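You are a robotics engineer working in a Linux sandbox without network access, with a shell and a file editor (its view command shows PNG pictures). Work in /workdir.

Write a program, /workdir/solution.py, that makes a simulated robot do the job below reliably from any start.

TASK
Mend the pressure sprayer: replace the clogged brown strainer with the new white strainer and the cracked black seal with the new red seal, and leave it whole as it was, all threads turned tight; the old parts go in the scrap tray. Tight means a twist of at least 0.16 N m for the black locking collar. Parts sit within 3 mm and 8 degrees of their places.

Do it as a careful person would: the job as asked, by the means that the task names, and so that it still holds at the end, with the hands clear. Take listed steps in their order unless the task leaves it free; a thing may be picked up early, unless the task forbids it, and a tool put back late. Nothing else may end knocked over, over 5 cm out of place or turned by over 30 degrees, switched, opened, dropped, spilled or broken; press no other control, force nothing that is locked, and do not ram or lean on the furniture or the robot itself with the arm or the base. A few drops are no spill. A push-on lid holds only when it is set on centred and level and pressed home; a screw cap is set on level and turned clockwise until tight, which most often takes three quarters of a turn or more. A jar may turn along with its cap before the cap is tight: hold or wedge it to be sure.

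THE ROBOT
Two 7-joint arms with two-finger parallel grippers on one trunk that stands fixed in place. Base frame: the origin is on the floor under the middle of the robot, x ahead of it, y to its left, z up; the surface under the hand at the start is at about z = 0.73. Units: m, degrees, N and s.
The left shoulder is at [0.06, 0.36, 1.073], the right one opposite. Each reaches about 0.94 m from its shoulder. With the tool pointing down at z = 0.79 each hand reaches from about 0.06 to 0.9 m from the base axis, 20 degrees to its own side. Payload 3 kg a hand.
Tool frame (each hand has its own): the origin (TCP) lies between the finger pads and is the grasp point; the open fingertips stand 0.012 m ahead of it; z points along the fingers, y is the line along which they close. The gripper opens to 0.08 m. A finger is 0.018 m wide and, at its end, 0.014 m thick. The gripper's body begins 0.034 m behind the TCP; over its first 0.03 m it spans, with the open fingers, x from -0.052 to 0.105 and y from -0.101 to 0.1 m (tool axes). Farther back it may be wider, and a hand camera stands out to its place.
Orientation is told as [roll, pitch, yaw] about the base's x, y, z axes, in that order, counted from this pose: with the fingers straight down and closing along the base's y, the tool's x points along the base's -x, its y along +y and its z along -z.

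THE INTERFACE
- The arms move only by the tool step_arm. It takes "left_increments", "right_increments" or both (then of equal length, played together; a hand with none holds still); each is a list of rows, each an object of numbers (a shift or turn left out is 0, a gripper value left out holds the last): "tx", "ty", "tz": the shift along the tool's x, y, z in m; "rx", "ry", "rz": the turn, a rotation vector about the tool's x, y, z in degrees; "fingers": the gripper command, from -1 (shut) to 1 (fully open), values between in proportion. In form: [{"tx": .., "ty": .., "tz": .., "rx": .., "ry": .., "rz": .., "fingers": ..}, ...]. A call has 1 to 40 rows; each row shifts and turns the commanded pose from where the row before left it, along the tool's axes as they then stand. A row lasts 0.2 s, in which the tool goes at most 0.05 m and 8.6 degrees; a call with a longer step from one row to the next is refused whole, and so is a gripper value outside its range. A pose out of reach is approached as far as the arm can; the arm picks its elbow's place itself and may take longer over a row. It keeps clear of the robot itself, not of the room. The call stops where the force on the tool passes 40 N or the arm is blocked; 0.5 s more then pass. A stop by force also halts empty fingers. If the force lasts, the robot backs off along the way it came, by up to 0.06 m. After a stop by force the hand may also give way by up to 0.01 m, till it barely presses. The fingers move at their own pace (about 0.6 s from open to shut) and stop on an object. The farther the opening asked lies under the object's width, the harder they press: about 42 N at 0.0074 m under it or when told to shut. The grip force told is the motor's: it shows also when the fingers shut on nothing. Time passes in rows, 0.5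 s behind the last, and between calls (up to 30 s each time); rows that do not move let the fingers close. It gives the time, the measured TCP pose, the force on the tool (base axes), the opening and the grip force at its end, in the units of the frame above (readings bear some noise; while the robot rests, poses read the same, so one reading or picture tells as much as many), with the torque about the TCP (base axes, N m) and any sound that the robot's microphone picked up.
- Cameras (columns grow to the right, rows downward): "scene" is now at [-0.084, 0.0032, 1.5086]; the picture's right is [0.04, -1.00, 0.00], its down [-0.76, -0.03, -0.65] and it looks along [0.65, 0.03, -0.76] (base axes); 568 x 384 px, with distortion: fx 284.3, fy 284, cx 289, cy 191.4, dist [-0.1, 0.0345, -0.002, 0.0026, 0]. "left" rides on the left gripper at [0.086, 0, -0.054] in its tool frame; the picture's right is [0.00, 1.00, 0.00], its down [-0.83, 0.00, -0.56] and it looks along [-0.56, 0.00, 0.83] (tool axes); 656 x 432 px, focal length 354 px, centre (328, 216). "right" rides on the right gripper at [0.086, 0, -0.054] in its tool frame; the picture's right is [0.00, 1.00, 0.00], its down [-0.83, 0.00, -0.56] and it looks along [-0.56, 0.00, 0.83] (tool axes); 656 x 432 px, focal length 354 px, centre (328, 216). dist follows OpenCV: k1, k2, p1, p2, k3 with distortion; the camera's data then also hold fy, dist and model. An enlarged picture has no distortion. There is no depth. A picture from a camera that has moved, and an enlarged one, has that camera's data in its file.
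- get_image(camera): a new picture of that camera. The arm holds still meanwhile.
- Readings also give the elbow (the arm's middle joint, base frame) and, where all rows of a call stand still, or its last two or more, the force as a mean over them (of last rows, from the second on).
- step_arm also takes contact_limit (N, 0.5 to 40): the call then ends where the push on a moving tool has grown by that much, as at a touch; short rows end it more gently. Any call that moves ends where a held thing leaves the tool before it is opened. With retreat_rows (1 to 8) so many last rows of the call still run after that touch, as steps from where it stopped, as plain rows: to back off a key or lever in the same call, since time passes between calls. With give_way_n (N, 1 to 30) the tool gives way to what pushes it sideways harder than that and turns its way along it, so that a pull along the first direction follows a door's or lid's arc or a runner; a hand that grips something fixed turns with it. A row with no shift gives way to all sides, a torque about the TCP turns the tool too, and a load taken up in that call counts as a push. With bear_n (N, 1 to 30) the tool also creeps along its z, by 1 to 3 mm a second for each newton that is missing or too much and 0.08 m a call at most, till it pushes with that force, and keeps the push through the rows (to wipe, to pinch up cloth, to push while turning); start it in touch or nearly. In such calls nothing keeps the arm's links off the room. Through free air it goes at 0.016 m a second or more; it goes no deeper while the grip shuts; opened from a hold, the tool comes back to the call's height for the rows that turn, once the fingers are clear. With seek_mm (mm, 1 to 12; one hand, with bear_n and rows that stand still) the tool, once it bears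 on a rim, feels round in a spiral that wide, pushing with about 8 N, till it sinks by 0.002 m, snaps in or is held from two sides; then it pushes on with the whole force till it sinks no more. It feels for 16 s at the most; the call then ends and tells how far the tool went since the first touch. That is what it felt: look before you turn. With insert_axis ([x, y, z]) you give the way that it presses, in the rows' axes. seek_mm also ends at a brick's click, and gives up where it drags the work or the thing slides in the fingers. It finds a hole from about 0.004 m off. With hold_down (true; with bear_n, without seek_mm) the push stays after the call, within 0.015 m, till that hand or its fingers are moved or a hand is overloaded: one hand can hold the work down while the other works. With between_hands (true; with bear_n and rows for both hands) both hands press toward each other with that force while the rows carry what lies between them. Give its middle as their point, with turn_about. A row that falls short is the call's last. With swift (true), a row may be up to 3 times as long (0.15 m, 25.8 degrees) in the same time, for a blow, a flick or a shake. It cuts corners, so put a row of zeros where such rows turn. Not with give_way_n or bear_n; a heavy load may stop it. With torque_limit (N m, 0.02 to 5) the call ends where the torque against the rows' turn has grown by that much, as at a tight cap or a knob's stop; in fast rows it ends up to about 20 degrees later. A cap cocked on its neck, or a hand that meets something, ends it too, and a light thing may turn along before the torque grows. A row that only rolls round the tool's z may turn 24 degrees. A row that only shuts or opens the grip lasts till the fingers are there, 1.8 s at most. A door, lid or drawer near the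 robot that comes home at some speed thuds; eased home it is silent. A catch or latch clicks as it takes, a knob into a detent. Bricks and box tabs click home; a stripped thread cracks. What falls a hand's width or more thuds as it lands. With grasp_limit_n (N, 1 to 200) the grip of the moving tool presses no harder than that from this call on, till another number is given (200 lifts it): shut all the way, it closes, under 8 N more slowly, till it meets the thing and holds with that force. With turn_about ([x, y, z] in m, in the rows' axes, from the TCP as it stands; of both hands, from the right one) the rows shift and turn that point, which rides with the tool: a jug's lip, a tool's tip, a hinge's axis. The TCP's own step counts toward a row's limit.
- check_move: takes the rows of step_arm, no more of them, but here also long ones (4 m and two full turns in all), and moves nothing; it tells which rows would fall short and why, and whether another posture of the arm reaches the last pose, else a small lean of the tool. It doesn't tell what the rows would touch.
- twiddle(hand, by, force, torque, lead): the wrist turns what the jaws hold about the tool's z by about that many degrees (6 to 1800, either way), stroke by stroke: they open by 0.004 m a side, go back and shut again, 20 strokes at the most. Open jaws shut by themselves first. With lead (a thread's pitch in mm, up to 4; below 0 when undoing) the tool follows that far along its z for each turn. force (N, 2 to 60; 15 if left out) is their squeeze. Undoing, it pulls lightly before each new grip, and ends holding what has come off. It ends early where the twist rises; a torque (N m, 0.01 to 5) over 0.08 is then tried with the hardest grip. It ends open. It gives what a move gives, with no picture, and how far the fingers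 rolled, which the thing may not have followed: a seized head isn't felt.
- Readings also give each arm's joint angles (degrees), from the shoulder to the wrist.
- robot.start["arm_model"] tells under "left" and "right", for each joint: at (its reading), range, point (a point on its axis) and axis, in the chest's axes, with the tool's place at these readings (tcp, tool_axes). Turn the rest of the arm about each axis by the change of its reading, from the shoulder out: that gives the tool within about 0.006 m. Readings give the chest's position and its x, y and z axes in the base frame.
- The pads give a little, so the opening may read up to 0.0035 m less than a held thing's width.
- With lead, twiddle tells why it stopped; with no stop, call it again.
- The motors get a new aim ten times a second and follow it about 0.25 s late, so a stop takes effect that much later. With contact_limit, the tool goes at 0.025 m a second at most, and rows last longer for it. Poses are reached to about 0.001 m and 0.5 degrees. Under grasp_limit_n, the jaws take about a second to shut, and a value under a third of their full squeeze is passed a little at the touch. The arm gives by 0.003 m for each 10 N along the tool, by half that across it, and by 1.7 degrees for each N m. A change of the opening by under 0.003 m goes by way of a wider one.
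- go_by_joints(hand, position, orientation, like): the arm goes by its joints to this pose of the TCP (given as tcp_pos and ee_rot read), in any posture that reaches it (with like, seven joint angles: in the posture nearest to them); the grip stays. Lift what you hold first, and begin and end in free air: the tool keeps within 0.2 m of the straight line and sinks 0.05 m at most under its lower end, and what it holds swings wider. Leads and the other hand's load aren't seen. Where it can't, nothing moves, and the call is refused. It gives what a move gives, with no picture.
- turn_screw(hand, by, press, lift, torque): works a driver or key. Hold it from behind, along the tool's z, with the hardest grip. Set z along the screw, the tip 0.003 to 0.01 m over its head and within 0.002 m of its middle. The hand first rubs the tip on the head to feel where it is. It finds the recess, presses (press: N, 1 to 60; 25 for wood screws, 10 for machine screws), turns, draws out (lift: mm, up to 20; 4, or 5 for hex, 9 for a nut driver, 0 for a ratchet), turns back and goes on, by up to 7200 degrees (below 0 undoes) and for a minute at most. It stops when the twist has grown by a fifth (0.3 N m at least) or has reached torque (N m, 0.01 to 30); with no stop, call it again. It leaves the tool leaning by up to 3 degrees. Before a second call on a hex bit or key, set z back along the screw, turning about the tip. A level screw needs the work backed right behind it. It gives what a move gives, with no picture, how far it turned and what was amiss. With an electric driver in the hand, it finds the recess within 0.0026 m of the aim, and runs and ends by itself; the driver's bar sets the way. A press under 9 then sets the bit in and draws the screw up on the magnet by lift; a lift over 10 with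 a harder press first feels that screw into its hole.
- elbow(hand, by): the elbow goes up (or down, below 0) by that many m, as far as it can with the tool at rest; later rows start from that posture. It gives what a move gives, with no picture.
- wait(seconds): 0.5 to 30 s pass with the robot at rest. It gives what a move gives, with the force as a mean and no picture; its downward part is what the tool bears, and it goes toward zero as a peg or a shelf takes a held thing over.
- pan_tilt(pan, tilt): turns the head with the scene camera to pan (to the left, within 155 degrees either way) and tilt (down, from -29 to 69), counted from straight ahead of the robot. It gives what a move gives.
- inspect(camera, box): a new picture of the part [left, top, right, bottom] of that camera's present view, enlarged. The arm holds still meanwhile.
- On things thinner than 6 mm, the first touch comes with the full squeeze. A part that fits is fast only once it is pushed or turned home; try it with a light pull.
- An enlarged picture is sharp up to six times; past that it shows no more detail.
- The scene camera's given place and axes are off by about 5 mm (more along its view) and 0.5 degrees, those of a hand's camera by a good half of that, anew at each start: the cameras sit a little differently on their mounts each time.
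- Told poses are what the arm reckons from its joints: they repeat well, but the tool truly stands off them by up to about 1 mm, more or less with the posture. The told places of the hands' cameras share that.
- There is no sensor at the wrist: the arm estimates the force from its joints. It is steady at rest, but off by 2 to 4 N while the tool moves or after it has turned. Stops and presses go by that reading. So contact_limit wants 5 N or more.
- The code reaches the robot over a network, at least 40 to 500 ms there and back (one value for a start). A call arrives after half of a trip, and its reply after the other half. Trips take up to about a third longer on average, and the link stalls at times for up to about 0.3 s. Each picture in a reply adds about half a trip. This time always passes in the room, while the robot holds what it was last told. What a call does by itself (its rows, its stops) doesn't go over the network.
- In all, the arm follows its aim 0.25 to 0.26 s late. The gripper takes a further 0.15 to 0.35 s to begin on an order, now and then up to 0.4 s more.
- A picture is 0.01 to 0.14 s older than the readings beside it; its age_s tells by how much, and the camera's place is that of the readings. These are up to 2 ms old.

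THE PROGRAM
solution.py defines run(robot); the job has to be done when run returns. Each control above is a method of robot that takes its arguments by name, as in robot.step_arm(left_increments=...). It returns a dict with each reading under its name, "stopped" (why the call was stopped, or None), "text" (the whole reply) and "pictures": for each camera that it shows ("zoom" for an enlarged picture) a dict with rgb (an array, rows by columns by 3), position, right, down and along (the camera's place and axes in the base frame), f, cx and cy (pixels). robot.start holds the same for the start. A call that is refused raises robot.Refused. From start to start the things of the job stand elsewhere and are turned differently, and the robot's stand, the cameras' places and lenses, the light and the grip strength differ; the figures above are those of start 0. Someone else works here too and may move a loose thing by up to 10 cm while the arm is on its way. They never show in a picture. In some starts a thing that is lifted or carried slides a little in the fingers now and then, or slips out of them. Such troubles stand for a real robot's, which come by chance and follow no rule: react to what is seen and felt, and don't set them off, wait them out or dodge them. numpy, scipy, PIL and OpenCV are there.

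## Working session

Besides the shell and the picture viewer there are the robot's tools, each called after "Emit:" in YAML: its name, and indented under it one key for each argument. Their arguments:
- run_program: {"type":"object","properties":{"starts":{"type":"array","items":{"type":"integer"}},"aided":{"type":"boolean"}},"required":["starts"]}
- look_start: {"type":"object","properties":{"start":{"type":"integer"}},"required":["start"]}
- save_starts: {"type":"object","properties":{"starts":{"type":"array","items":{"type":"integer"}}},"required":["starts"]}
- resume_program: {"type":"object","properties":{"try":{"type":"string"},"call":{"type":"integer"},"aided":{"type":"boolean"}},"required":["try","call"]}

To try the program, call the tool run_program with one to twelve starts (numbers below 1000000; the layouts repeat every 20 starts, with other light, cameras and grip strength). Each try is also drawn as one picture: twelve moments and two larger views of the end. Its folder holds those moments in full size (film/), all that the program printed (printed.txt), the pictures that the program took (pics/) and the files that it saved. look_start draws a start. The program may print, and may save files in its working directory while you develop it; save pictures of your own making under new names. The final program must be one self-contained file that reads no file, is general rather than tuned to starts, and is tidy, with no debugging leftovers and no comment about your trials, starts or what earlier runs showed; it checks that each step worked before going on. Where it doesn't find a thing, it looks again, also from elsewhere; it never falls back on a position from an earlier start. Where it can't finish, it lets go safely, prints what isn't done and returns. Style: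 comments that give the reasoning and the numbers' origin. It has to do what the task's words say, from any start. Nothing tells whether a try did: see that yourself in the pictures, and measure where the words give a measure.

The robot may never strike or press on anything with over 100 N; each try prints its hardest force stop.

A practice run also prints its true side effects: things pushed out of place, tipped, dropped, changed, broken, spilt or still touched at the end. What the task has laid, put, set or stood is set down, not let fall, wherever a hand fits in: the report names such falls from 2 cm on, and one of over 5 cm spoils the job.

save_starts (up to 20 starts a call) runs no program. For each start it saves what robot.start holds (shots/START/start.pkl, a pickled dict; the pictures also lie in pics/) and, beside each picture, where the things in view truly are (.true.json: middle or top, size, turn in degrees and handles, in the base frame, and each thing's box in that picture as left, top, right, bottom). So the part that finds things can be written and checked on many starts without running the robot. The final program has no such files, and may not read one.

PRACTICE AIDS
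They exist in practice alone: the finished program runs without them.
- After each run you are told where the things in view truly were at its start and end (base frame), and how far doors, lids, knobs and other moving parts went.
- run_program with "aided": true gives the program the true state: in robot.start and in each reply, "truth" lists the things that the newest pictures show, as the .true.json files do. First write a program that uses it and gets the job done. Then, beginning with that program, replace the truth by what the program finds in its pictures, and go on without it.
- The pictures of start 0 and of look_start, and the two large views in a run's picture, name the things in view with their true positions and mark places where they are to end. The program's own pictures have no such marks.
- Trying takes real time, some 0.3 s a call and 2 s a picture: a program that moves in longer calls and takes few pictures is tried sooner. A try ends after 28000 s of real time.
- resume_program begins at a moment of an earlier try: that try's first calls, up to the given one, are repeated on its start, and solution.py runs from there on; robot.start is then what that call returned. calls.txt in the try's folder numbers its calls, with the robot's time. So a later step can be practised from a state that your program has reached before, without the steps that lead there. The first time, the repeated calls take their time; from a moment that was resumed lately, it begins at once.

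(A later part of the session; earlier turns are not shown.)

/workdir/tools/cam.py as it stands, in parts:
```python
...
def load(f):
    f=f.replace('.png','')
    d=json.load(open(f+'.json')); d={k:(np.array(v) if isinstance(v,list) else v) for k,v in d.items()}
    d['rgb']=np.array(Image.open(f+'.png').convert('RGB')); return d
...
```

Emit:
run_program:
  starts: [81,87,88,91,94,95,96,97,98,99]
  aided: true

```text
start 81: the program ran to its end; ended at 755 s after 550 calls; force stops 0; side effects: none; picture: runs/025_start81/film.png
truly, at the start (base frame, m): new white strainer middle [0.547, 0.069, 0.78], turned -125.0 degrees; new red seal middle [0.53, -0.194, 0.744], turned -56.0 degrees; yellow-handled air pump middle [0.455, 0.09, 0.917], turned -90.0 degrees; black locking collar middle [0.455, 0.09, 0.922], turned -90.0 degrees; scrap tray top [0.383, -0.115, 0.742], turned -90.0 degrees; white spray button middle [0.562, -0.305, 0.839], slid to -0.0 (shut 0.0, open 0.005); white spray head middle [0.562, -0.305, 0.807], turned 70.0 degrees; pink spray button middle [0.632, -0.332, 0.837], slid to -0.0 (shut 0.0, open 0.005); purple spray button middle [0.689, -0.323, 0.837], slid to -0.0 (shut 0.0, open 0.005); pink spray head middle [0.632, -0.332, 0.805], turned -140.0 degrees; pressure sprayer tank middle [0.455, 0.097, 0.826], turned -90.0 degrees; purple spray head middle [0.689, -0.323, 0.805], turned -30.0 degrees; flip lid of the solution bottle middle [0.794, -0.339, 0.893], turned to -0.0 degrees (shut 0.0, open 150.0); teal cap middle [0.794, -0.339, 0.883], turned 160.0 degrees; white-topped spray bottle middle [0.562, -0.305, 0.777], turned 70.0 degrees; dip tube of the white head middle [0.562, -0.301, 0.756],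 turned to -0.1 degrees (shut -32.0, open 32.0)
truly, at the end (base frame, m): new white strainer middle [0.455, 0.09, 0.881], turned 22.0 degrees; new red seal middle [0.455, 0.09, 0.926], turned -75.0 degrees; yellow-handled air pump middle [0.455, 0.089, 0.917], turned -26.0 degrees; black locking collar middle [0.455, 0.09, 0.922], turned 8.0 degrees; clogged brown strainer middle [0.372, -0.066, 0.784], turned -149.0 degrees; cracked black seal middle [0.383, -0.116, 0.748], turned 151.0 degrees; scrap tray top [0.383, -0.115, 0.742], turned -90.0 degrees; white spray button middle [0.562, -0.305, 0.839], slid to -0.0 (shut 0.0, open 0.005); white spray head middle [0.562, -0.305, 0.807], turned 70.0 degrees; blue spray button middle [0.57, 0.5, 0.837], slid to -0.0 (shut 0.0, open 0.005); blue spray head middle [0.57, 0.5, 0.805], turned 0.0 degrees; white suction hose middle [0.378, 0.465, 0.734]; pink spray button middle [0.632, -0.332, 0.837], slid to -0.0 (shut 0.0, open 0.005)
truly, parts that move: white spray button slides from 0 (shut) to 5 (open) mm: -0 at the start, -0 to -0 on the way, -0 at the end; pink spray button slides from 0 (shut) to 5 (open) mm: -0 at the start, -0 to -0 on the way, -0 at the end; purple spray button slides from 0 (shut) to 5 (open) mm: -0 at the start, -0 to -0 on the way, -0 at the end; flip lid of the solution bottle turns from 0 (shut) to 150 (open) degrees: -0 at the start, -0 to -0 on the way, -0 at the end; dip tube of the white head turns from -32 (shut) to 32 (open) degrees: -0.1 at the start, -0.1 to -0.1 on the way, -0.1 at the end; blue spray button slides from 0 (shut) to 5 (open) mm: -0 at the start, -0 to -0 on the way, -0 at the end; green spray button slides from 0 (shut) to 5 (open) mm: -0 at the start, -0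 to -0 on the way, -0 at the end; dip tube of the pink head turns from -32 (shut) to 32 (open) degrees: -0.1 at the start, -0.1 to -0.1 on the way, -0.1 at the end
Setback: the collar slipped out of the fingers.
Setback: the new strainer slipped out of the fingers.
Setback: the pump slipped out of the fingers.
The sprayer is mended and the old parts are in the scrap tray.

start 87: the program ran to its end; ended at 968 s after 699 calls; force stops 0; side effects: none; picture: runs/025_start87/film.png
truly, at the start (base frame, m): new white strainer middle [0.707, -0.218, 0.751], turned -145.0 degrees; new red seal middle [0.604, -0.132, 0.744], turned 47.0 degrees; yellow-handled air pump middle [0.555, 0.14, 0.917], turned -90.0 degrees; black locking collar middle [0.555, 0.14, 0.922], turned -90.0 degrees; scrap tray top [0.483, -0.065, 0.742], turned -90.0 degrees; white spray button middle [0.662, -0.255, 0.839], slid to -0.0 (shut 0.0, open 0.005); white spray head middle [0.662, -0.255, 0.807], turned 69.0 degrees; pink spray button middle [0.734, -0.286, 0.837], slid to -0.0 (shut 0.0, open 0.005); pink spray head middle [0.734, -0.286, 0.805], turned -144.0 degrees; purple spray button middle [0.789, -0.273, 0.837], slid to -0.0 (shut 0.0, open 0.005); purple spray head middle [0.789, -0.273, 0.805], turned -30.0 degrees; flip lid of the solution bottle middle [0.894, -0.289, 0.893], turned to -0.0 degrees (shut 0.0, open 150.0); white-topped spray bottle middle [0.662, -0.255, 0.777], turned 69.0 degrees; teal cap middle [0.894, -0.289, 0.883], turned 160.0 degrees; dip tube of the white head middle [0.662, -0.251, 0.756], turned to -0.1 degrees (shut -32.0, open 32.0); pink-topped spray bottle middle [0.734, -0.286, 0.776], turned -144.0 degrees
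truly, at the end (base frame, m): new white strainer middle [0.555, 0.141, 0.881], turned -50.0 degrees; new red seal middle [0.555, 0.14, 0.926], turned 57.0 degrees; yellow-handled air pump middle [0.635, 0.183, 0.759], turned -128.0 degrees; black locking collar middle [0.507, 0.356, 0.756], turned 160.0 degrees; clogged brown strainer middle [0.463, -0.016, 0.784], turned -149.0 degrees; cracked black seal middle [0.482, -0.064, 0.748], turned -90.0 degrees; scrap tray top [0.483, -0.065, 0.742], turned -90.0 degrees
truly, parts that move: white spray button slides from 0 (shut) to 5 (open) mm: -0 at the start, -0 to -0 on the way, -0 at the end; pink spray button slides from 0 (shut) to 5 (open) mm: -0 at the start, -0 to -0 on the way, -0 at the end; purple spray button slides from 0 (shut) to 5 (open) mm: -0 at the start, -0 to -0 on the way, -0 at the end; flip lid of the solution bottle turns from 0 (shut) to 150 (open) degrees: -0 at the start, -0 to -0 on the way, -0 at the end; dip tube of the white head turns from -32 (shut) to 32 (open) degrees: -0.1 at the start, -0.1 to -0.1 on the way, -0.1 at the end; blue spray button slides from 0 (shut) to 5 (open) mm: -0 at the start, -0 to -0 on the way, -0 at the end; green spray button slides from 0 (shut) to 5 (open) mm: -0 at the start, -0 to -0 on the way, -0 at the end; dip tube of the pink head turns from -32 (shut) to 32 (open) degrees: -0 at the start, -0 to -0 on the way, -0 at the end
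Setback: the pump slipped out of the fingers.
Setback: the new strainer slipped out of the fingers.
Setback: the new seal slipped out of the fingers.
Setback: the pump slipped out of the fingers.
Setback: no hand can get at the pump.
Setback: no hand can get at the pump.
Setback: no hand can get at the pump.
Setback: no hand can get at the pump.
Setback: no hand can get at the pump.
Stopped: 6 tries went wrong. Not done: put back the pump, put back the collar, tighten the collar, see both old parts into the scrap tray.

start 88: the program ran to its end; ended at 1283 s after 857 calls; force stops 0; side effects: sprayer old seal was dropped, not set down; picture: runs/025_start88/film.png
truly, at the start (base frame, m): new white strainer middle [0.603, 0.116, 0.78], turned 10.0 degrees; new red seal middle [0.566, -0.079, 0.744], turned -77.0 degrees; yellow-handled air pump middle [0.505, 0.14, 0.917], turned -90.0 degrees; black locking collar middle [0.505, 0.14, 0.922], turned -90.0 degrees; scrap tray top [0.433, -0.065, 0.742], turned -90.0 degrees; blue spray button middle [0.62, 0.55, 0.837], slid to -0.0 (shut 0.0, open 0.005); pressure sprayer tank middle [0.505, 0.147, 0.826], turned -90.0 degrees; blue spray head middle [0.62, 0.55, 0.805], turned 0.0 degrees; white spray button middle [0.613, -0.255, 0.839], slid to -0.0 (shut 0.0, open 0.005); white spray head middle [0.613, -0.255, 0.807], turned 70.0 degrees; green spray button middle [0.73, 0.57, 0.839], slid to -0.0 (shut 0.0, open 0.005); pink spray button middle [0.682, -0.281, 0.837], slid to -0.0 (shut 0.0, open 0.005); orange hose coupling middle [0.547, 0.495, 0.737], turned -90.0 degrees; blue-topped spray bottle middle [0.62, 0.55, 0.776], turned 0.0 degrees; green spray head middle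 [0.73, 0.57, 0.807], turned -120.0 degrees; pink spray head middle [0.682, -0.281, 0.805], turned -140.0 degrees
truly, at the end (base frame, m): new white strainer middle [0.505, 0.14, 0.881], turned 165.0 degrees; new red seal middle [0.545, 0.057, 0.744], turned -179.0 degrees; yellow-handled air pump middle [0.579, 0.316, 0.801], turned -79.0 degrees; black locking collar middle [0.454, 0.374, 0.756], turned 160.0 degrees; clogged brown strainer middle [0.431, -0.028, 0.763], turned -62.0 degrees; cracked black seal middle [0.467, 0.058, 0.761], turned -115.0 degrees; scrap tray top [0.433, -0.065, 0.742], turned -90.0 degrees; white spray button middle [0.613, -0.255, 0.839], slid to -0.0 (shut 0.0, open 0.005)
truly, parts that move: blue spray button slides from 0 (shut) to 5 (open) mm: -0 at the start, -0 to -0 on the way, -0 at the end; white spray button slides from 0 (shut) to 5 (open) mm: -0 at the start, -0 to -0 on the way, -0 at the end; green spray button slides from 0 (shut) to 5 (open) mm: -0 at the start, -0 to -0 on the way, -0 at the end; pink spray button slides from 0 (shut) to 5 (open) mm: -0 at the start, -0 to -0 on the way, -0 at the end; purple spray button slides from 0 (shut) to 5 (open) mm: -0 at the start, -0 to -0 on the way, -0 at the end; dip tube of the white head turns from -32 (shut) to 32 (open) degrees: -0.1 at the start, -0.1 to -0.1 on the way, -0.1 at the end; flip lid of the solution bottle turns from 0 (shut) to 150 (open) degrees: -0 at the start, -0 to -0 on the way, -0 at the end; dip tube of the green head turns from -32 (shut) to 32 (open) degrees: -0.1 at the start, -0.1 to -0.1 on the way, -0.1 at the end
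Setback: the pump slipped out of the fingers.
Setback: the old seal slipped out of the fingers.
Setback: the old seal was not found.
Setback: the old seal was not found.
Setback: the old strainer slipped out of the fingers.
Setback: the new seal slipped out of the fingers.
Setback: no hand can get at the new seal.
Setback: no hand can get at the new seal.
Setback: no hand can get at the new seal.
Setback: no hand can get at the new seal.
Setback: no hand can get at the new seal.
Stopped: 6 tries went wrong. Not done: fit the new seal, put back the pump, put back the collar, tighten the collar, see both old parts into the scrap tray.

start 91: the program ran to its end; ended at 2618 s after 1507 calls; force stops 0; side effects: sprayer old seal was dropped, not set down; picture: runs/025_start91/film.png
truly, at the start (base frame, m): new white strainer middle [0.536, 0.019, 0.78], turned -8.0 degrees; new red seal middle [0.502, 0.146, 0.744], turned 136.0 degrees; yellow-handled air pump middle [0.405, 0.14, 0.917], turned -90.0 degrees; black locking collar middle [0.405, 0.14, 0.922], turned -90.0 degrees; scrap tray top [0.333, -0.065, 0.742], turned -90.0 degrees; white spray button middle [0.513, -0.255, 0.839], slid to -0.0 (shut 0.0, open 0.005); blue spray button middle [0.52, 0.55, 0.837], slid to -0.0 (shut 0.0, open 0.005); pink spray button middle [0.582, -0.281, 0.837], slid to -0.0 (shut 0.0, open 0.005); flip lid of the solution bottle middle [0.744, -0.288, 0.893], turned to -0.0 degrees (shut 0.0, open 150.0); purple spray button middle [0.639, -0.273, 0.837], slid to -0.0 (shut 0.0, open 0.005); white spray head middle [0.513, -0.255, 0.807], turned 70.0 degrees; blue spray head middle [0.52, 0.55, 0.805], turned 0.0 degrees; pressure sprayer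 tank middle [0.405, 0.147, 0.826], turned -90.0 degrees; teal cap middle [0.744, -0.289, 0.883], turned 160.0 degrees; pink spray head middle [0.582, -0.281, 0.805], turned -140.0 degrees; purple spray head middle [0.639, -0.273, 0.805], turned -30.0 degrees
truly, at the end (base frame, m): new white strainer middle [0.404, 0.14, 0.881], turned 153.0 degrees; new red seal middle [0.404, 0.14, 0.926], turned -83.0 degrees; yellow-handled air pump middle [0.404, 0.14, 0.917], turned -27.0 degrees; black locking collar middle [0.405, 0.14, 0.922], turned 4.0 degrees; clogged brown strainer middle [0.334, -0.027, 0.784], turned -134.0 degrees; cracked black seal middle [0.379, 0.058, 0.744], turned -130.0 degrees; scrap tray top [0.333, -0.065, 0.742], turned -90.0 degrees; white spray button middle [0.513, -0.255, 0.839], slid to -0.0 (shut 0.0, open 0.005); white spray head middle [0.513, -0.255, 0.807], turned 70.0 degrees; blue spray button middle [0.52, 0.55, 0.837], slid to -0.0 (shut 0.0, open 0.005); pink spray button middle [0.582, -0.281, 0.837], slid to -0.0 (shut 0.0, open 0.005); pressure sprayer tank middle [0.405, 0.148, 0.826], turned -90.0 degrees; blue spray head middle [0.52, 0.55, 0.805], turned 0.0 degrees; pink spray head middle [0.582, -0.281, 0.805], turned -140.0 degrees; white-topped spray bottle middle [0.513, -0.255, 0.777], turned 70.0 degrees
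truly, parts that move: white spray button slides from 0 (shut) to 5 (open) mm: -0 at the start, -0 to -0 on the way, -0 at the end; blue spray button slides from 0 (shut) to 5 (open) mm: -0 at the start, -0 to -0 on the way, -0 at the end; pink spray button slides from 0 (shut) to 5 (open) mm: -0 at the start, -0 to -0 on the way, -0 at the end; flip lid of the solution bottle turns from 0 (shut) to 150 (open) degrees: -0 at the start, -0 to -0 on the way, -0 at the end; purple spray button slides from 0 (shut) to 5 (open) mm: -0 at the start, -0 to -0 on the way, -0 at the end; dip tube of the white head turns from -32 (shut) to 32 (open) degrees: -0.1 at the start, -0.1 to -0.1 on the way, -0.1 at the end; green spray button slides from 0 (shut) to 5 (open) mm: -0 at the start, -0 to -0 on the way, -0 at the end; dip tube of the purple head turns from -32 (shut) to 32 (open) degrees: -0.1 at the start, -0.1 to -0.1 on the way, -0.1 at the end
Setback: the old seal slipped out of the fingers.
Setback: the old seal was not found.
Setback: the old seal was not found.
Setback: the new strainer slipped out of the fingers.
Setback: the new strainer slipped out of the fingers.
Setback: the new seal slipped out of the fingers.
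Setback: the pump slipped out of the fingers.
Setback: the collar slipped out of the fingers.
Setback: the old seal was not found.
Setback: the old seal was not found.
Setback: the old seal was not found.
Setback: the old seal was not found.
Setback: the old seal was not found.
Setback: the old seal was not found.
Stopped: 6 tries went wrong. Not done: see both old parts into the scrap tray.

start 94: the program ran to its end; ended at 962 s after 560 calls; force stops 0; side effects: none; picture: runs/025_start94/film.png
truly, at the start (base frame, m): new white strainer middle [0.534, -0.012, 0.78], turned -70.0 degrees; new red seal middle [0.443, -0.111, 0.744], turned 65.0 degrees; yellow-handled air pump middle [0.405, 0.09, 0.917], turned -90.0 degrees; black locking collar middle [0.405, 0.09, 0.922], turned -90.0 degrees; scrap tray top [0.333, -0.115, 0.742], turned -90.0 degrees; flip lid of the solution bottle middle [0.744, -0.338, 0.893], turned to -0.0 degrees (shut 0.0, open 150.0); teal cap middle [0.744, -0.339, 0.883], turned 160.0 degrees; pink spray button middle [0.582, -0.331, 0.837], slid to -0.0 (shut 0.0, open 0.005); purple spray button middle [0.639, -0.323, 0.837], slid to -0.0 (shut 0.0, open 0.005); pink spray head middle [0.582, -0.331, 0.805], turned -140.0 degrees; white spray head middle [0.513, -0.305, 0.807], turned 70.0 degrees; purple spray head middle [0.639, -0.323, 0.805], turned -30.0 degrees; pressure sprayer leaflet middle [0.701, 0.004, 0.863], turned -88.0 degrees; pink-topped spray bottle middle [0.582, -0.331, 0.776], turned -140.0 degrees; purple-topped spray bottle middle [0.639, -0.323, 0.776], turned -30.0 degrees; white-topped spray bottle middle [0.513, -0.305, 0.777], turned 70.0 degrees
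truly, at the end (base frame, m): yellow-handled air pump middle [0.404, 0.09, 0.917], turned -21.0 degrees; black locking collar middle [0.405, 0.09, 0.922], turned -169.0 degrees; clogged brown strainer middle [0.313, -0.066, 0.784], turned -149.0 degrees; cracked black seal middle [0.334, -0.115, 0.748], turned -74.0 degrees; scrap tray top [0.333, -0.115, 0.742], turned -90.0 degrees; white spray button middle [0.513, -0.305, 0.839], slid to -0.0 (shut 0.0, open 0.005); white spray head middle [0.513, -0.305, 0.807], turned 70.0 degrees; blue spray head middle [0.52, 0.5, 0.805], turned 0.0 degrees; pink spray button middle [0.582, -0.331, 0.837], slid to -0.0 (shut 0.0, open 0.005); pink spray head middle [0.582, -0.331, 0.805], turned -140.0 degrees; white suction hose middle [0.328, 0.465, 0.734]; white-topped spray bottle middle [0.513, -0.305, 0.777], turned 70.0 degrees; orange hose coupling middle [0.447, 0.445, 0.737], turned -90.0 degrees
truly, parts that move: flip lid of the solution bottle turns from 0 (shut) to 150 (open) degrees: -0 at the start, -0 to -0 on the way, -0 at the end; pink spray button slides from 0 (shut) to 5 (open) mm: -0 at the start, -0 to -0 on the way, -0 at the end; purple spray button slides from 0 (shut) to 5 (open) mm: -0 at the start, -0 to -0 on the way, -0 at the end; white spray button slides from 0 (shut) to 5 (open) mm: -0 at the start, -0 to -0 on the way, -0 at the end; blue spray button slides from 0 (shut) to 5 (open) mm: -0 at the start, -0 to -0 on the way, -0 at the end; green spray button slides from 0 (shut) to 5 (open) mm: -0 at the start, -0 to -0 on the way, -0 at the end; dip tube of the white head turns from -32 (shut) to 32 (open) degrees: -0.1 at the start, -0.1 to -0.1 on the way, -0.1 at the end; dip tube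 of the green head turns from -32 (shut) to 32 (open) degrees: -0.1 at the start, -0.1 to -0.1 on the way, -0.1 at the end
Setback: the collar slipped out of the fingers.
Setback: the new strainer slipped out of the fingers.
Setback: the pump slipped out of the fingers.
The sprayer is mended and the old parts are in the scrap tray.

start 95: the program ran to its end; ended at 2516 s after 1280 calls; force stops 0; side effects: sprayer old seal was dropped, not set down; picture: runs/025_start95/film.png
truly, at the start (base frame, m): new white strainer middle [0.644, -0.267, 0.751], turned 5.0 degrees; new red seal middle [0.736, 0.023, 0.744], turned 157.0 degrees; yellow-handled air pump middle [0.605, 0.09, 0.917], turned -90.0 degrees; black locking collar middle [0.605, 0.09, 0.922], turned -90.0 degrees; scrap tray top [0.533, -0.115, 0.742], turned -90.0 degrees; white spray button middle [0.712, -0.305, 0.839], slid to -0.0 (shut 0.0, open 0.005); white spray head middle [0.712, -0.305, 0.807], turned 70.0 degrees; pink spray button middle [0.782, -0.332, 0.837], slid to -0.0 (shut 0.0, open 0.005); pink spray head middle [0.782, -0.332, 0.805], turned -140.0 degrees; pressure sprayer tank middle [0.605, 0.097, 0.826], turned -90.0 degrees; purple spray button middle [0.839, -0.323, 0.837], slid to -0.0 (shut 0.0, open 0.005); white-topped spray bottle middle [0.712, -0.305, 0.777], turned 70.0 degrees; purple spray head middle [0.839, -0.323, 0.805], turned -30.0 degrees; pink-topped spray bottle middle [0.782, -0.332, 0.776], turned -140.0 degrees; flip lid of the solution bottle middle [0.944, -0.339, 0.893], turned to -0.0 degrees (shut 0.0, open 150.0); blue spray button middle [0.72, 0.5, 0.837], slid to -0.0 (shut 0.0, open 0.005)
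truly, at the end (base frame, m): new red seal middle [0.604, 0.09, 0.926], turned 103.0 degrees; yellow-handled air pump middle [0.605, 0.09, 0.917], turned 70.0 degrees; black locking collar middle [0.605, 0.09, 0.922], turned -1.0 degrees; clogged brown strainer middle [0.532, -0.077, 0.784], turned -148.0 degrees; cracked black seal middle [0.566, 0.008, 0.744], turned -91.0 degrees; scrap tray top [0.533, -0.115, 0.742], turned -90.0 degrees
truly, parts that move: white spray button slides from 0 (shut) to 5 (open) mm: -0 at the start, -0 to -0 on the way, -0 at the end; pink spray button slides from 0 (shut) to 5 (open) mm: -0 at the start, -0 to -0 on the way, -0 at the end; purple spray button slides from 0 (shut) to 5 (open) mm: -0 at the start, -0 to -0 on the way, -0 at the end; flip lid of the solution bottle turns from 0 (shut) to 150 (open) degrees: -0 at the start, -0 to -0 on the way, -0 at the end; blue spray button slides from 0 (shut) to 5 (open) mm: -0 at the start, -0 to -0 on the way, -0 at the end; green spray button slides from 0 (shut) to 5 (open) mm: -0 at the start, -0 to -0 on the way, -0 at the end; dip tube of the white head turns from -32 (shut) to 32 (open) degrees: -0.1 at the start, -0.1 to -0.1 on the way, -0.1 at the end; dip tube of the pink head turns from -32 (shut) to 32 (open) degrees: -0.1 at the start, -0.1 to -0.1 on the way, -0.1 at the end
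Setback: the pump slipped out of the fingers.
Setback: the old seal slipped out of the fingers.
Setback: the old seal was not found.
Setback: the old seal was not found.
Setback: the pump slipped out of the fingers.
Setback: the old seal was not found.
Setback: the old seal was not found.
Setback: the old seal was not found.
Setback: the old seal was not found.
Setback: the old seal was not found.
Setback: the old seal was not found.
Stopped: 6 tries went wrong. Not done: see both old parts into the scrap tray.

start 96: the program ran to its end; ended at 761 s after 502 calls; force stops 0; side effects: none; picture: runs/025_start96/film.png
truly, at the start (base frame, m): new white strainer middle [0.534, -0.001, 0.78], turned 164.0 degrees; new red seal middle [0.529, -0.107, 0.744], turned -80.0 degrees; yellow-handled air pump middle [0.405, 0.14, 0.917], turned -90.0 degrees; black locking collar middle [0.405, 0.14, 0.922], turned -90.0 degrees; scrap tray top [0.356, -0.066, 0.742], turned 91.0 degrees; flip lid of the solution bottle middle [0.744, -0.289, 0.893], turned to -0.0 degrees (shut 0.0, open 150.0); teal cap middle [0.744, -0.289, 0.883], turned 160.0 degrees; purple spray button middle [0.639, -0.273, 0.837], slid to -0.0 (shut 0.0, open 0.005); purple spray head middle [0.639, -0.273, 0.805], turned -30.0 degrees; pink spray head middle [0.582, -0.282, 0.805], turned -140.0 degrees; pressure sprayer tank middle [0.405, 0.147, 0.826], turned -90.0 degrees; white spray head middle [0.512, -0.255, 0.807], turned 70.0 degrees; solution bottle middle [0.744, -0.289, 0.808], turned 160.0 degrees; purple-topped spray bottle middle [0.639, -0.273, 0.776], turned -30.0 degrees; pink-topped spray bottle middle [0.582, -0.282, 0.776], turned -140.0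 degrees; white-topped spray bottle middle [0.512, -0.255, 0.777], turned 70.0 degrees
truly, at the end (base frame, m): new white strainer middle [0.404, 0.14, 0.881], turned -143.0 degrees; new red seal middle [0.404, 0.14, 0.926], turned -102.0 degrees; yellow-handled air pump middle [0.404, 0.141, 0.917], turned -14.0 degrees; black locking collar middle [0.405, 0.14, 0.922], turned 0.0 degrees; clogged brown strainer middle [0.347, -0.017, 0.784], turned -132.0 degrees; cracked black seal middle [0.357, -0.075, 0.748], turned 153.0 degrees; scrap tray top [0.356, -0.066, 0.742], turned 91.0 degrees; white spray button middle [0.512, -0.255, 0.839], slid to -0.0 (shut 0.0, open 0.005); white spray head middle [0.512, -0.255, 0.807], turned 70.0 degrees; blue spray button middle [0.52, 0.55, 0.837], slid to -0.0 (shut 0.0, open 0.005); pink spray button middle [0.582, -0.282, 0.837], slid to -0.0 (shut 0.0, open 0.005); pressure sprayer tank middle [0.405, 0.148, 0.826], turned -90.0 degrees; blue spray head middle [0.52, 0.55, 0.805], turned 0.0 degrees; pink spray head middle [0.582, -0.282, 0.805], turned -140.0 degrees; white-topped spray bottle middle [0.512, -0.255, 0.777], turned 70.0 degrees
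truly, parts that move: flip lid of the solution bottle turns from 0 (shut) to 150 (open) degrees: -0 at the start, -0 to -0 on the way, -0 at the end; purple spray button slides from 0 (shut) to 5 (open) mm: -0 at the start, -0 to -0 on the way, -0 at the end; blue spray button slides from 0 (shut) to 5 (open) mm: -0 at the start, -0 to -0 on the way, -0 at the end; white spray button slides from 0 (shut) to 5 (open) mm: -0 at the start, -0 to -0 on the way, -0 at the end; pink spray button slides from 0 (shut) to 5 (open) mm: -0 at the start, -0 to -0 on the way, -0 at the end; green spray button slides from 0 (shut) to 5 (open) mm: -0 at the start, -0 to -0 on the way, -0 at the end; dip tube of the white head turns from -32 (shut) to 32 (open) degrees: -0.1 at the start, -0.1 to -0.1 on the way, -0.1 at the end; dip tube of the pink head turns from -32 (shut) to 32 (open) degrees: -0.1 at the start, -0.1 to -0.1 on the way, -0.1 at the end
Setback: the new seal slipped out of the fingers.
The sprayer is mended and the old parts are in the scrap tray.

start 97: the program ran to its end; ended at 680 s after 384 calls; force stops 0; side effects: sprayer strainer is still touched; picture: runs/025_start97/film.png
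truly, at the start (base frame, m): new white strainer middle [0.432, -0.052, 0.78], turned 88.0 degrees; new red seal middle [0.537, -0.139, 0.744], turned 90.0 degrees; yellow-handled air pump middle [0.405, 0.14, 0.917], turned -90.0 degrees; black locking collar middle [0.405, 0.14, 0.922], turned -90.0 degrees; scrap tray top [0.333, -0.065, 0.742], turned -90.0 degrees; flip lid of the solution bottle middle [0.744, -0.289, 0.893], turned to -0.0 degrees (shut 0.0, open 150.0); teal cap middle [0.744, -0.289, 0.883], turned 160.0 degrees; purple spray button middle [0.639, -0.273, 0.837], slid to -0.0 (shut 0.0, open 0.005); pink spray button middle [0.582, -0.282, 0.837], slid to -0.0 (shut 0.0, open 0.005); white spray button middle [0.512, -0.255, 0.839], slid to -0.0 (shut 0.0, open 0.005); pressure sprayer tank middle [0.405, 0.147, 0.826], turned -90.0 degrees; purple spray head middle [0.639, -0.273, 0.805], turned -30.0 degrees; pink spray head middle [0.582, -0.282, 0.805], turned -140.0 degrees; white spray head middle [0.512, -0.255, 0.807], turned 70.0 degrees; blue spray button middle [0.52, 0.55, 0.837], slid to -0.0 (shut 0.0, open 0.005); pressure sprayer leaflet middle [0.72, 0.047, 0.863], turned -87.0 degrees
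truly, at the end (base frame, m): new white strainer middle [0.356, -0.077, 1.058], turned 64.0 degrees; new red seal middle [0.537, -0.139, 0.744], turned 90.0 degrees; yellow-handled air pump middle [0.48, 0.314, 0.801], turned -63.0 degrees; black locking collar middle [0.394, 0.374, 0.756], turned 171.0 degrees; clogged brown strainer middle [0.353, -0.017, 0.784], turned -134.0 degrees; cracked black seal middle [0.332, -0.064, 0.748], turned -73.0 degrees; scrap tray top [0.333, -0.065, 0.742], turned -90.0 degrees; scrap tray middle [0.333, -0.065, 0.753], turned -90.0 degrees; white spray button middle [0.512, -0.255, 0.839], slid to -0.0 (shut 0.0, open 0.005); pressure sprayer tank middle [0.405, 0.147, 0.826], turned -89.0 degrees; white spray head middle [0.512, -0.255, 0.807], turned 70.0 degrees; white-topped spray bottle middle [0.512, -0.255, 0.777], turned 70.0 degrees; pink spray button middle [0.582, -0.282, 0.837], slid to -0.0 (shut 0.0, open 0.005); dip tube of the white head middle [0.512, -0.251, 0.756], turned to -0.1 degrees (shut -32.0, open 32.0); sprayer repair board middle [0.395, 0.14, 0.756], turned -90.0 degrees; blue spray button middle [0.52, 0.55, 0.837], slid to -0.0 (shut 0.0, open 0.005)
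truly, parts that move: flip lid of the solution bottle turns from 0 (shut) to 150 (open) degrees: -0 at the start, -0 to -0 on the way, -0 at the end; purple spray button slides from 0 (shut) to 5 (open) mm: -0 at the start, -0 to -0 on the way, -0 at the end; pink spray button slides from 0 (shut) to 5 (open) mm: -0 at the start, -0 to -0 on the way, -0 at the end; white spray button slides from 0 (shut) to 5 (open) mm: -0 at the start, -0 to -0 on the way, -0 at the end; blue spray button slides from 0 (shut) to 5 (open) mm: -0 at the start, -0 to -0 on the way, -0 at the end; green spray button slides from 0 (shut) to 5 (open) mm: -0 at the start, -0 to -0 on the way, -0 at the end; dip tube of the white head turns from -32 (shut) to 32 (open) degrees: -0.1 at the start, -0.1 to -0.1 on the way, -0.1 at the end; dip tube of the pink head turns from -32 (shut) to 32 (open) degrees: -0.1 at the start, -0.1 to -0.1 on the way, -0.1 at the end
Setback: the new strainer is no longer where it was.
Setback: the new strainer slipped out of the fingers.
Setback: the right hand was held up on its way.
Setback: the right hand was held up on its way.
Setback: the right hand was held up on its way.
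Setback: the right hand was held up on its way.
Stopped: 6 tries went wrong. Not done: fit the new strainer, fit the new seal, put back the pump, put back the collar, tighten the collar, see both old parts into the scrap tray.
Setback: the right hand was held up on its way.
Setback: the right hand was held up on its way.
Setback: the right hand was held up on its way.
Setback: the right hand was held up on its way.
Setback: the right hand was held up on its way.
Setback: the right hand was held up on its way.
Not done: the hands are not clear of the work.

start 98: the program ran to its end; ended at 1901 s after 887 calls; force stops 0; side effects: none; picture: runs/025_start98/film.png
truly, at the start (base frame, m): new white strainer middle [0.5, 0.008, 0.78], turned -12.0 degrees; new red seal middle [0.482, -0.186, 0.74], turned 162.0 degrees; yellow-handled air pump middle [0.405, 0.14, 0.917], turned -90.0 degrees; black locking collar middle [0.405, 0.14, 0.922], turned -90.0 degrees; scrap tray top [0.333, -0.065, 0.742], turned -90.0 degrees; white spray button middle [0.512, -0.255, 0.839], slid to -0.0 (shut 0.0, open 0.005); pink spray button middle [0.582, -0.282, 0.837], slid to -0.0 (shut 0.0, open 0.005); white spray head middle [0.512, -0.255, 0.807], turned 70.0 degrees; purple spray button middle [0.639, -0.273, 0.837], slid to -0.0 (shut 0.0, open 0.005); pink spray head middle [0.582, -0.282, 0.805], turned -140.0 degrees; purple spray head middle [0.639, -0.273, 0.805], turned -30.0 degrees; flip lid of the solution bottle middle [0.744, -0.289, 0.893], turned to -0.0 degrees (shut 0.0, open 150.0); teal cap middle [0.744, -0.289, 0.883], turned 160.0 degrees; white-topped spray bottle middle [0.512, -0.255, 0.777], turned 70.0 degrees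; pink-topped spray bottle middle [0.582, -0.282, 0.776], turned -140.0 degrees; dip tube of the white head middle [0.512, -0.251, 0.756], turned to -0.1 degrees (shut -32.0, open 32.0)
truly, at the end (base frame, m): new white strainer middle [0.404, 0.14, 0.881], turned -45.0 degrees; new red seal middle [0.404, 0.14, 0.926], turned -146.0 degrees; yellow-handled air pump middle [0.403, 0.141, 0.917], turned 59.0 degrees; black locking collar middle [0.405, 0.218, 0.852], turned 174.0 degrees; clogged brown strainer middle [0.334, -0.016, 0.784], turned -134.0 degrees; cracked black seal middle [0.334, -0.074, 0.748], turned 151.0 degrees; scrap tray top [0.333, -0.065, 0.742], turned -90.0 degrees; white spray button middle [0.512, -0.255, 0.839], slid to -0.0 (shut 0.0, open 0.005); white spray head middle [0.512, -0.255, 0.807], turned 70.0 degrees; pink spray button middle [0.582, -0.282, 0.837], slid to -0.0 (shut 0.0, open 0.005); pressure sprayer tank middle [0.405, 0.147, 0.826], turned -89.0 degrees; blue spray head middle [0.52, 0.55, 0.805], turned 0.0 degrees; pink spray head middle [0.582, -0.282, 0.805], turned -140.0 degrees
truly, parts that move: white spray button slides from 0 (shut) to 5 (open) mm: -0 at the start, -0 to -0 on the way, -0 at the end; pink spray button slides from 0 (shut) to 5 (open) mm: -0 at the start, -0 to -0 on the way, -0 at the end; purple spray button slides from 0 (shut) to 5 (open) mm: -0 at the start, -0 to -0 on the way, -0 at the end; flip lid of the solution bottle turns from 0 (shut) to 150 (open) degrees: -0 at the start, -0 to -0 on the way, -0 at the end; dip tube of the white head turns from -32 (shut) to 32 (open) degrees: -0.1 at the start, -0.1 to -0.1 on the way, -0.1 at the end; blue spray button slides from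 0 (shut) to 5 (open) mm: -0 at the start, -0 to -0 on the way, -0 at the end; green spray button slides from 0 (shut) to 5 (open) mm: -0 at the start, -0 to -0 on the way, -0 at the end; dip tube of the pink head turns from -32 (shut) to 32 (open) degrees: -0.1 at the start, -0.1 to -0.1 on the way, -0.1 at the end
Setback: the collar slipped out of the fingers.
Setback: the new strainer slipped out of the fingers.
Setback: the new seal is no longer where it was.
Setback: the pump slipped out of the fingers.
Setback: the collar was not found.
Setback: the collar was not found.
Setback: the collar was not found.
Setback: the collar was not found.
Setback: the collar was not found.
Setback: the collar was not found.
Stopped: 6 tries went wrong. Not done: put back the collar, tighten the collar, see both old parts into the scrap tray.

start 99: the program ran to its end; ended at 706 s after 428 calls; force stops 0; side effects: none; picture: runs/025_start99/film.png
truly, at the start (base frame, m): new white strainer middle [0.607, 0.065, 0.78], turned -75.0 degrees; new red seal middle [0.615, -0.182, 0.741], turned -180.0 degrees; yellow-handled air pump middle [0.505, 0.14, 0.917], turned -90.0 degrees; black locking collar middle [0.505, 0.14, 0.922], turned -90.0 degrees; scrap tray top [0.433, -0.065, 0.742], turned -90.0 degrees; pressure sprayer tank middle [0.505, 0.147, 0.826], turned -90.0 degrees; white spray button middle [0.612, -0.255, 0.839], slid to -0.0 (shut 0.0, open 0.005); sprayer repair board middle [0.495, 0.14, 0.756], turned -90.0 degrees; white spray head middle [0.612, -0.255, 0.807], turned 70.0 degrees; pink spray button middle [0.682, -0.282, 0.837], slid to -0.0 (shut 0.0, open 0.005); blue spray button middle [0.62, 0.55, 0.837],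 slid to -0.0 (shut 0.0, open 0.005); pink spray head middle [0.682, -0.282, 0.805], turned -140.0 degrees; blue spray head middle [0.62, 0.55, 0.805], turned 0.0 degrees; purple spray button middle [0.739, -0.273, 0.837], slid to -0.0 (shut 0.0, open 0.005); white-topped spray bottle middle [0.612, -0.255, 0.777], turned 70.0 degrees; orange hose coupling middle [0.548, 0.495, 0.737], turned -90.0 degrees
truly, at the end (base frame, m): new white strainer middle [0.685, 0.013, 0.751], turned 6.0 degrees; new red seal middle [0.615, -0.182, 0.74], turned -180.0 degrees; yellow-handled air pump middle [0.58, 0.314, 0.801], turned -67.0 degrees; black locking collar middle [0.455, 0.374, 0.756], turned 167.0 degrees; clogged brown strainer middle [0.432, -0.015, 0.784], turned -143.0 degrees; cracked black seal middle [0.432, -0.065, 0.748], turned -89.0 degrees; scrap tray top [0.433, -0.065, 0.742], turned -90.0 degrees; white spray button middle [0.612, -0.255, 0.839], slid to -0.0 (shut 0.0, open 0.005)
truly, parts that move: white spray button slides from 0 (shut) to 5 (open) mm: -0 at the start, -0 to -0 on the way, -0 at the end; pink spray button slides from 0 (shut) to 5 (open) mm: -0 at the start, -0 to -0 on the way, -0 at the end; blue spray button slides from 0 (shut) to 5 (open) mm: -0 at the start, -0 to -0 on the way, -0 at the end; purple spray button slides from 0 (shut) to 5 (open) mm: -0 at the start, -0 to -0 on the way, -0 at the end; green spray button slides from 0 (shut) to 5 (open) mm: -0 at the start, -0 to -0 on the way, -0 at the end; dip tube of the white head turns from -32 (shut) to 32 (open) degrees: -0.1 at the start, -0.1 to -0.1 on the way, -0.1 at the end; dip tube of the purple head turns from -32 (shut) to 32 (open) degrees: -0.1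 at the start, -0.1 to -0.1 on the way, -0.1 at the end; dip tube of the pink head turns from -32 (shut) to 32 (open) degrees: -0.1 at the start, -0.1 to -0.1 on the way, -0.1 at the end
Setback: the new strainer slipped out of the fingers.
Setback: no hand can get at the new strainer.
Setback: no hand can get at the new strainer.
Setback: no hand can get at the new strainer.
Setback: no hand can get at the new strainer.
Setback: no hand can get at the new strainer.
Stopped: 6 tries went wrong. Not done: fit the new strainer, fit the new seal, put back the pump, put back the collar, tighten the collar, see both old parts into the scrap tray.
```

```bash
cd /workdir; grep -n -m3 -B7 -A2 "held up" runs/025_start97/log.txt | cut -c1-230; python3 - <<'EOF'
import numpy as np
np.set_printoptions(precision=2,suppress=True,linewidth=170)
T=np.load('/workdir/runs/025_start97/track.npy'); k=(T[:,0]>=368)&(T[:,0]<=378); print(np.c_[T[k][:,:2],T[k][:,15:18],T[k][:,21:]])
EOF
ls runs/025_start91/film | tail -4
```

```text
159-#331 596s take right new strainer
160-#333 597s    rec r108 take new strainer OK 0.91 sc 0.75 0.43 tint 0.62 [22.1 -152.7 -156.5] tilt 87.06 err [1.2 -1.0 1.1] ttilt 87
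161-#335 602s    feel 40.00 left -0.46 off [0.1 -0.1 -0.6] F [-1.6 -0.7 0.3]
162-#336 604s    shut right True 44.40
163-#336 604s    take way [0.5 0.1 0.9]
164-#337 605s hand_over right
165-#354 635s      > step_arm the right upper arm leant on something, up to 71 N | stopped in row 8 (right hand): the arm was blocked (upper arm on something outside)
166:#354 635s !!! Mishap the right hand was held up on its way
167-#354 635s install new strainer
168-#354 635s hand_over right
169-#355 636s      > step_arm the right upper arm leant on something, up to 18 N
170-#370 658s      > step_arm the right upper arm leant on something, up to 68 N | stopped in row 3 (right hand): the arm was blocked (upper arm on something outside)
171:#370 658s !!! Mishap the right hand was held up on its way
172-#370 658s install new strainer
173-#370 658s hand_over right
174-#371 660s      > step_arm the right upper arm leant on something, up to 52 N | stopped in row 2 (right hand): the arm was blocked (upper arm on something outside)
175:#371 660s !!! Mishap the right hand was held up on its way
176-#371 660s install new strainer
177-#371 660s hand_over right
[[368.   655.9    0.22  -0.     1.14  82.8  -25.6  -14.9  132.7   -5.3   79.5   87.8 ]
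 [370.   658.3    0.23  -0.03   1.13  82.9  -32.6  -17.7  138.7   -6.5   77.3   83.4 ]
 [371.   660.5    0.23  -0.02   1.13  83.   -30.7  -18.2  137.7   -5.7   76.5   82.3 ]
 [372.   662.1    0.25  -0.04   1.13  81.5  -32.3  -21.2  139.    -4.8   75.5   78.7 ]
 [373.   663.6    0.25  -0.04   1.13  81.4  -32.3  -21.2  139.1   -4.8   75.4   78.6 ]
 [374.   665.8    0.26  -0.04   1.12  75.2  -31.2  -17.4  139.4   -1.7   75.3   74.5 ]
 [375.   667.3    0.26  -0.04   1.12  75.2  -31.2  -17.4  139.5   -1.8   75.2   74.4 ]
 [376.   668.6    0.27  -0.05   1.12  74.3  -31.7  -19.6  140.    -1.1   75.1   71.6 ]
 [377.   670.1    0.27  -0.05   1.12  74.3  -31.7  -19.6  140.    -1.1   75.1   71.6 ]
 [378.   671.5    0.29  -0.06   1.11  74.5  -31.1  -22.2  141.2   -3.7   73.3   61.7 ]]
08_1409s.png
09_1739s.png
10_2386s.png
11_2618s.png
```

```bash
cd /workdir && sed -n 140,164p runs/025_start97/log.txt | cut -c1-170; python3 - <<'EOF'
import numpy as np
np.set_printoptions(precision=2,suppress=True,linewidth=170)
T=np.load('/workdir/runs/025_start97/track.npy'); k=(T[:,0]>=337)&(T[:,0]<=358); print(np.c_[T[k][:,:2],T[k][:,15:]][::1])
EOF
sed -n 350,356p runs/025_start97/calls.txt; cat tools/wall.py
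```

```text
#276 484s      > step_arm heard: thud
#278 487s !!! Mishap the new strainer slipped out of the fingers
#278 487s install new strainer
#284 496s    rec r88 see_on_tank new strainer OK 0.46 sc 0.42 tint 0.70 [-8.0 -3.2 -78.4] tilt 10.29 err [-25.9 196.6 118.9] ttilt 87
#284 496s    fit r89 see_on_tank STRAINER 0.46 [-7.8 -3.1 -78.4] tilt 10.09
#284 496s    fit r90 see_on_tank STRAINER 0.39 [0.1 0.7 -75.0] tilt 0.00
#284 496s pick_up new strainer
#284 496s find new strainer
#288 501s    rec r92 shown new strainer NO 0.37 sc 0.29 0.34 tint 0.71 [38.9 -28.5 -94.2] tilt 159.25 err [1.1 167.0 21.6] ttilt 87
#288 501s    rec r94 shown new strainer NO 0.60 sc 0.13 0.23 tint 0.10 [0.5 -12.1 -171.7] tilt 10.98 err [-24.2 189.8 25.5] ttilt 87
#288 501s    rec r96 shown new strainer NO 0.47 sc 0.30 0.30 tint 0.50 [-4.0 -17.4 99.4] tilt 173.32 err [-27.2 181.6 212.6] ttilt 87
#288 501s    rec r97 shown new strainer NO 0.42 sc 0.36 0.27 tint 0.70 [-44.4 -144.7 -157.2] tilt 79.86 err [-109.0 50.1 5.7] ttilt 87
#298 536s    rec r99 shown new strainer OK 0.77 sc 0.64 0.42 tint 0.98 [22.7 -151.9 -155.7] tilt 86.24 err [1.7 -0.3 2.6] ttilt 87
#301 540s    rec r101 shown new strainer OK 0.87 sc 0.70 0.41 tint 0.78 [20.4 -151.5 -154.8] tilt 86.79 err [-0.3 0.2 3.1] ttilt 87
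#301 540s    fit r103 look_for STRAINER 0.87 [21.3 -151.5 -156.0] tilt 87.14
#328 584s    fit r104 leaflet_face LEAFLET 0.96 [222.8 -98.9 -183.1] tilt 0.00
#328 584s    choose r105 right NONE
#328 584s    choose r106 left NONE
#328 584s    choose r107 right cost 22.21 clear 6.42 [-4.1 29.8 92.0] [26.7 -231.1 35.8] [23.0 64.0]
#331 596s take right new strainer
#333 597s    rec r108 take new strainer OK 0.91 sc 0.75 0.43 tint 0.62 [22.1 -152.7 -156.5] tilt 87.06 err [1.2 -1.0 1.1] ttilt 87
#335 602s    feel 40.00 left -0.46 off [0.1 -0.1 -0.6] F [-1.6 -0.7 0.3]
#336 604s    shut right True 44.40
#336 604s    take way [0.5 0.1 0.9]
#337 605s hand_over right
[[ 337.    605.1     0.46   -0.09    0.81    0.25   -0.25    1.31   28.     27.8     2.9   119.4    11.6    61.2   -69.  ]
 [ 338.    607.3     0.45   -0.09    1.08    0.16   -0.31    1.38   25.6     5.1     4.2   108.2    10.7    94.8   -63.6 ]
 [ 339.    609.6     0.28   -0.04    1.1     0.06   -0.36    1.4    63.7   -15.2     2.    129.7   -20.6    90.    -16.9 ]
 [ 340.    611.      0.28   -0.04    1.1     0.06   -0.36    1.4    63.7   -15.2     2.    129.7   -20.5    90.    -17.  ]
 [ 342.    613.7     0.39   -0.11    1.11    0.08   -0.37    1.4    55.7   -13.9   -12.    125.3   -13.7    86.4   -44.  ]
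 [ 343.    615.2     0.39   -0.11    1.11    0.08   -0.37    1.4    55.7   -13.9   -12.    125.3   -13.8    86.4   -43.9 ]
 [ 345.    618.5     0.36    0.      1.1     0.09   -0.31    1.39   64.2    -4.     -1.8   119.1   -28.     86.4   -68.  ]
 [ 346.    619.8     0.36    0.      1.1     0.09   -0.31    1.39   64.2    -4.     -1.8   119.1   -28.     86.3   -67.9 ]
 [ 348.    623.4     0.31    0.1     1.12    0.08   -0.29    1.39   68.9    -1.5     4.3   115.3   -34.1    78.9  -119.1 ]
 [ 349.    624.7     0.31    0.1     1.12    0.08   -0.29    1.39   68.9    -1.5     4.3   115.3   -34.1    78.9  -119.  ]
 [ 351.    630.1     0.21    0.05    1.12    0.08   -0.28    1.39   70.2     0.2     4.6   109.6   -10.1   103.9    37.7 ]
 [ 352.    631.5     0.21    0.05    1.12    0.08   -0.28    1.39   70.3     0.1     4.6   109.7   -10.4   103.8    38.  ]
 [ 354.    634.6     0.23   -0.09    1.13    0.03   -0.47    1.38   71.2   -34.3    -7.    141.1   -10.8    87.9    25.9 ]
 [ 355.    636.5     0.32   -0.06    1.11    0.08   -0.37    1.4    68.1   -13.9   -15.1   124.8    -7.3    91.3    12.4 ]
 [ 356.    637.9     0.32   -0.06    1.11    0.08   -0.37    1.4    68.2   -13.9   -15.    124.9    -7.3    91.2    12.4 ]
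 [ 358.    640.5     0.43   -0.12    1.11    0.13   -0.32    1.39   59.1    -1.5   -27.4   112.5     2.5    98.    -15.7 ]]
350 625.1 s inspect
351 630.1 s go_by_joints
352 631.5 s wait
353 631.9 s inspect
354 634.6 s step_arm
355 636.5 s step_arm
356 637.9 s wait
from dbg import *
import re
for d in sorted(sum((glob.glob('/workdir/runs/%s_*'%a) for a in sys.argv[1:]),[])):
    st=int(d.split('start')[1]); T=np.load(d+'/track.npy'); J=Job(FR(st)); A=J.right.arm; wall=truth(st)['black locking collar']['centre'][1]+WALL
    kinds={int(l.split()[0]):l.split()[3] for l in open(d+'/calls.txt') if l[0].isdigit()}
    g=lambda q:A.links(q)[3].to_world(A.points[3])[1]-wall
    fl=[(min(g(q) for q in np.linspace(a[21:],b[21:],9)),int(b[0])) for a,b in zip(T,T[1:]) if np.abs(a[21:]-b[21:]).max()>1 and kinds.get(int(b[0]))=='go_by_joints']
    k=T[:,19].argmin()
    if min(fl)[0]<.16: print(d[-11:],'wall %.2f'%wall,'ends %.3f #%d'%(T[k,19]-wall,T[k,0]),'paths %.3f #%d'%min(fl),'q3 %.0f'%T[:,23].min())
```

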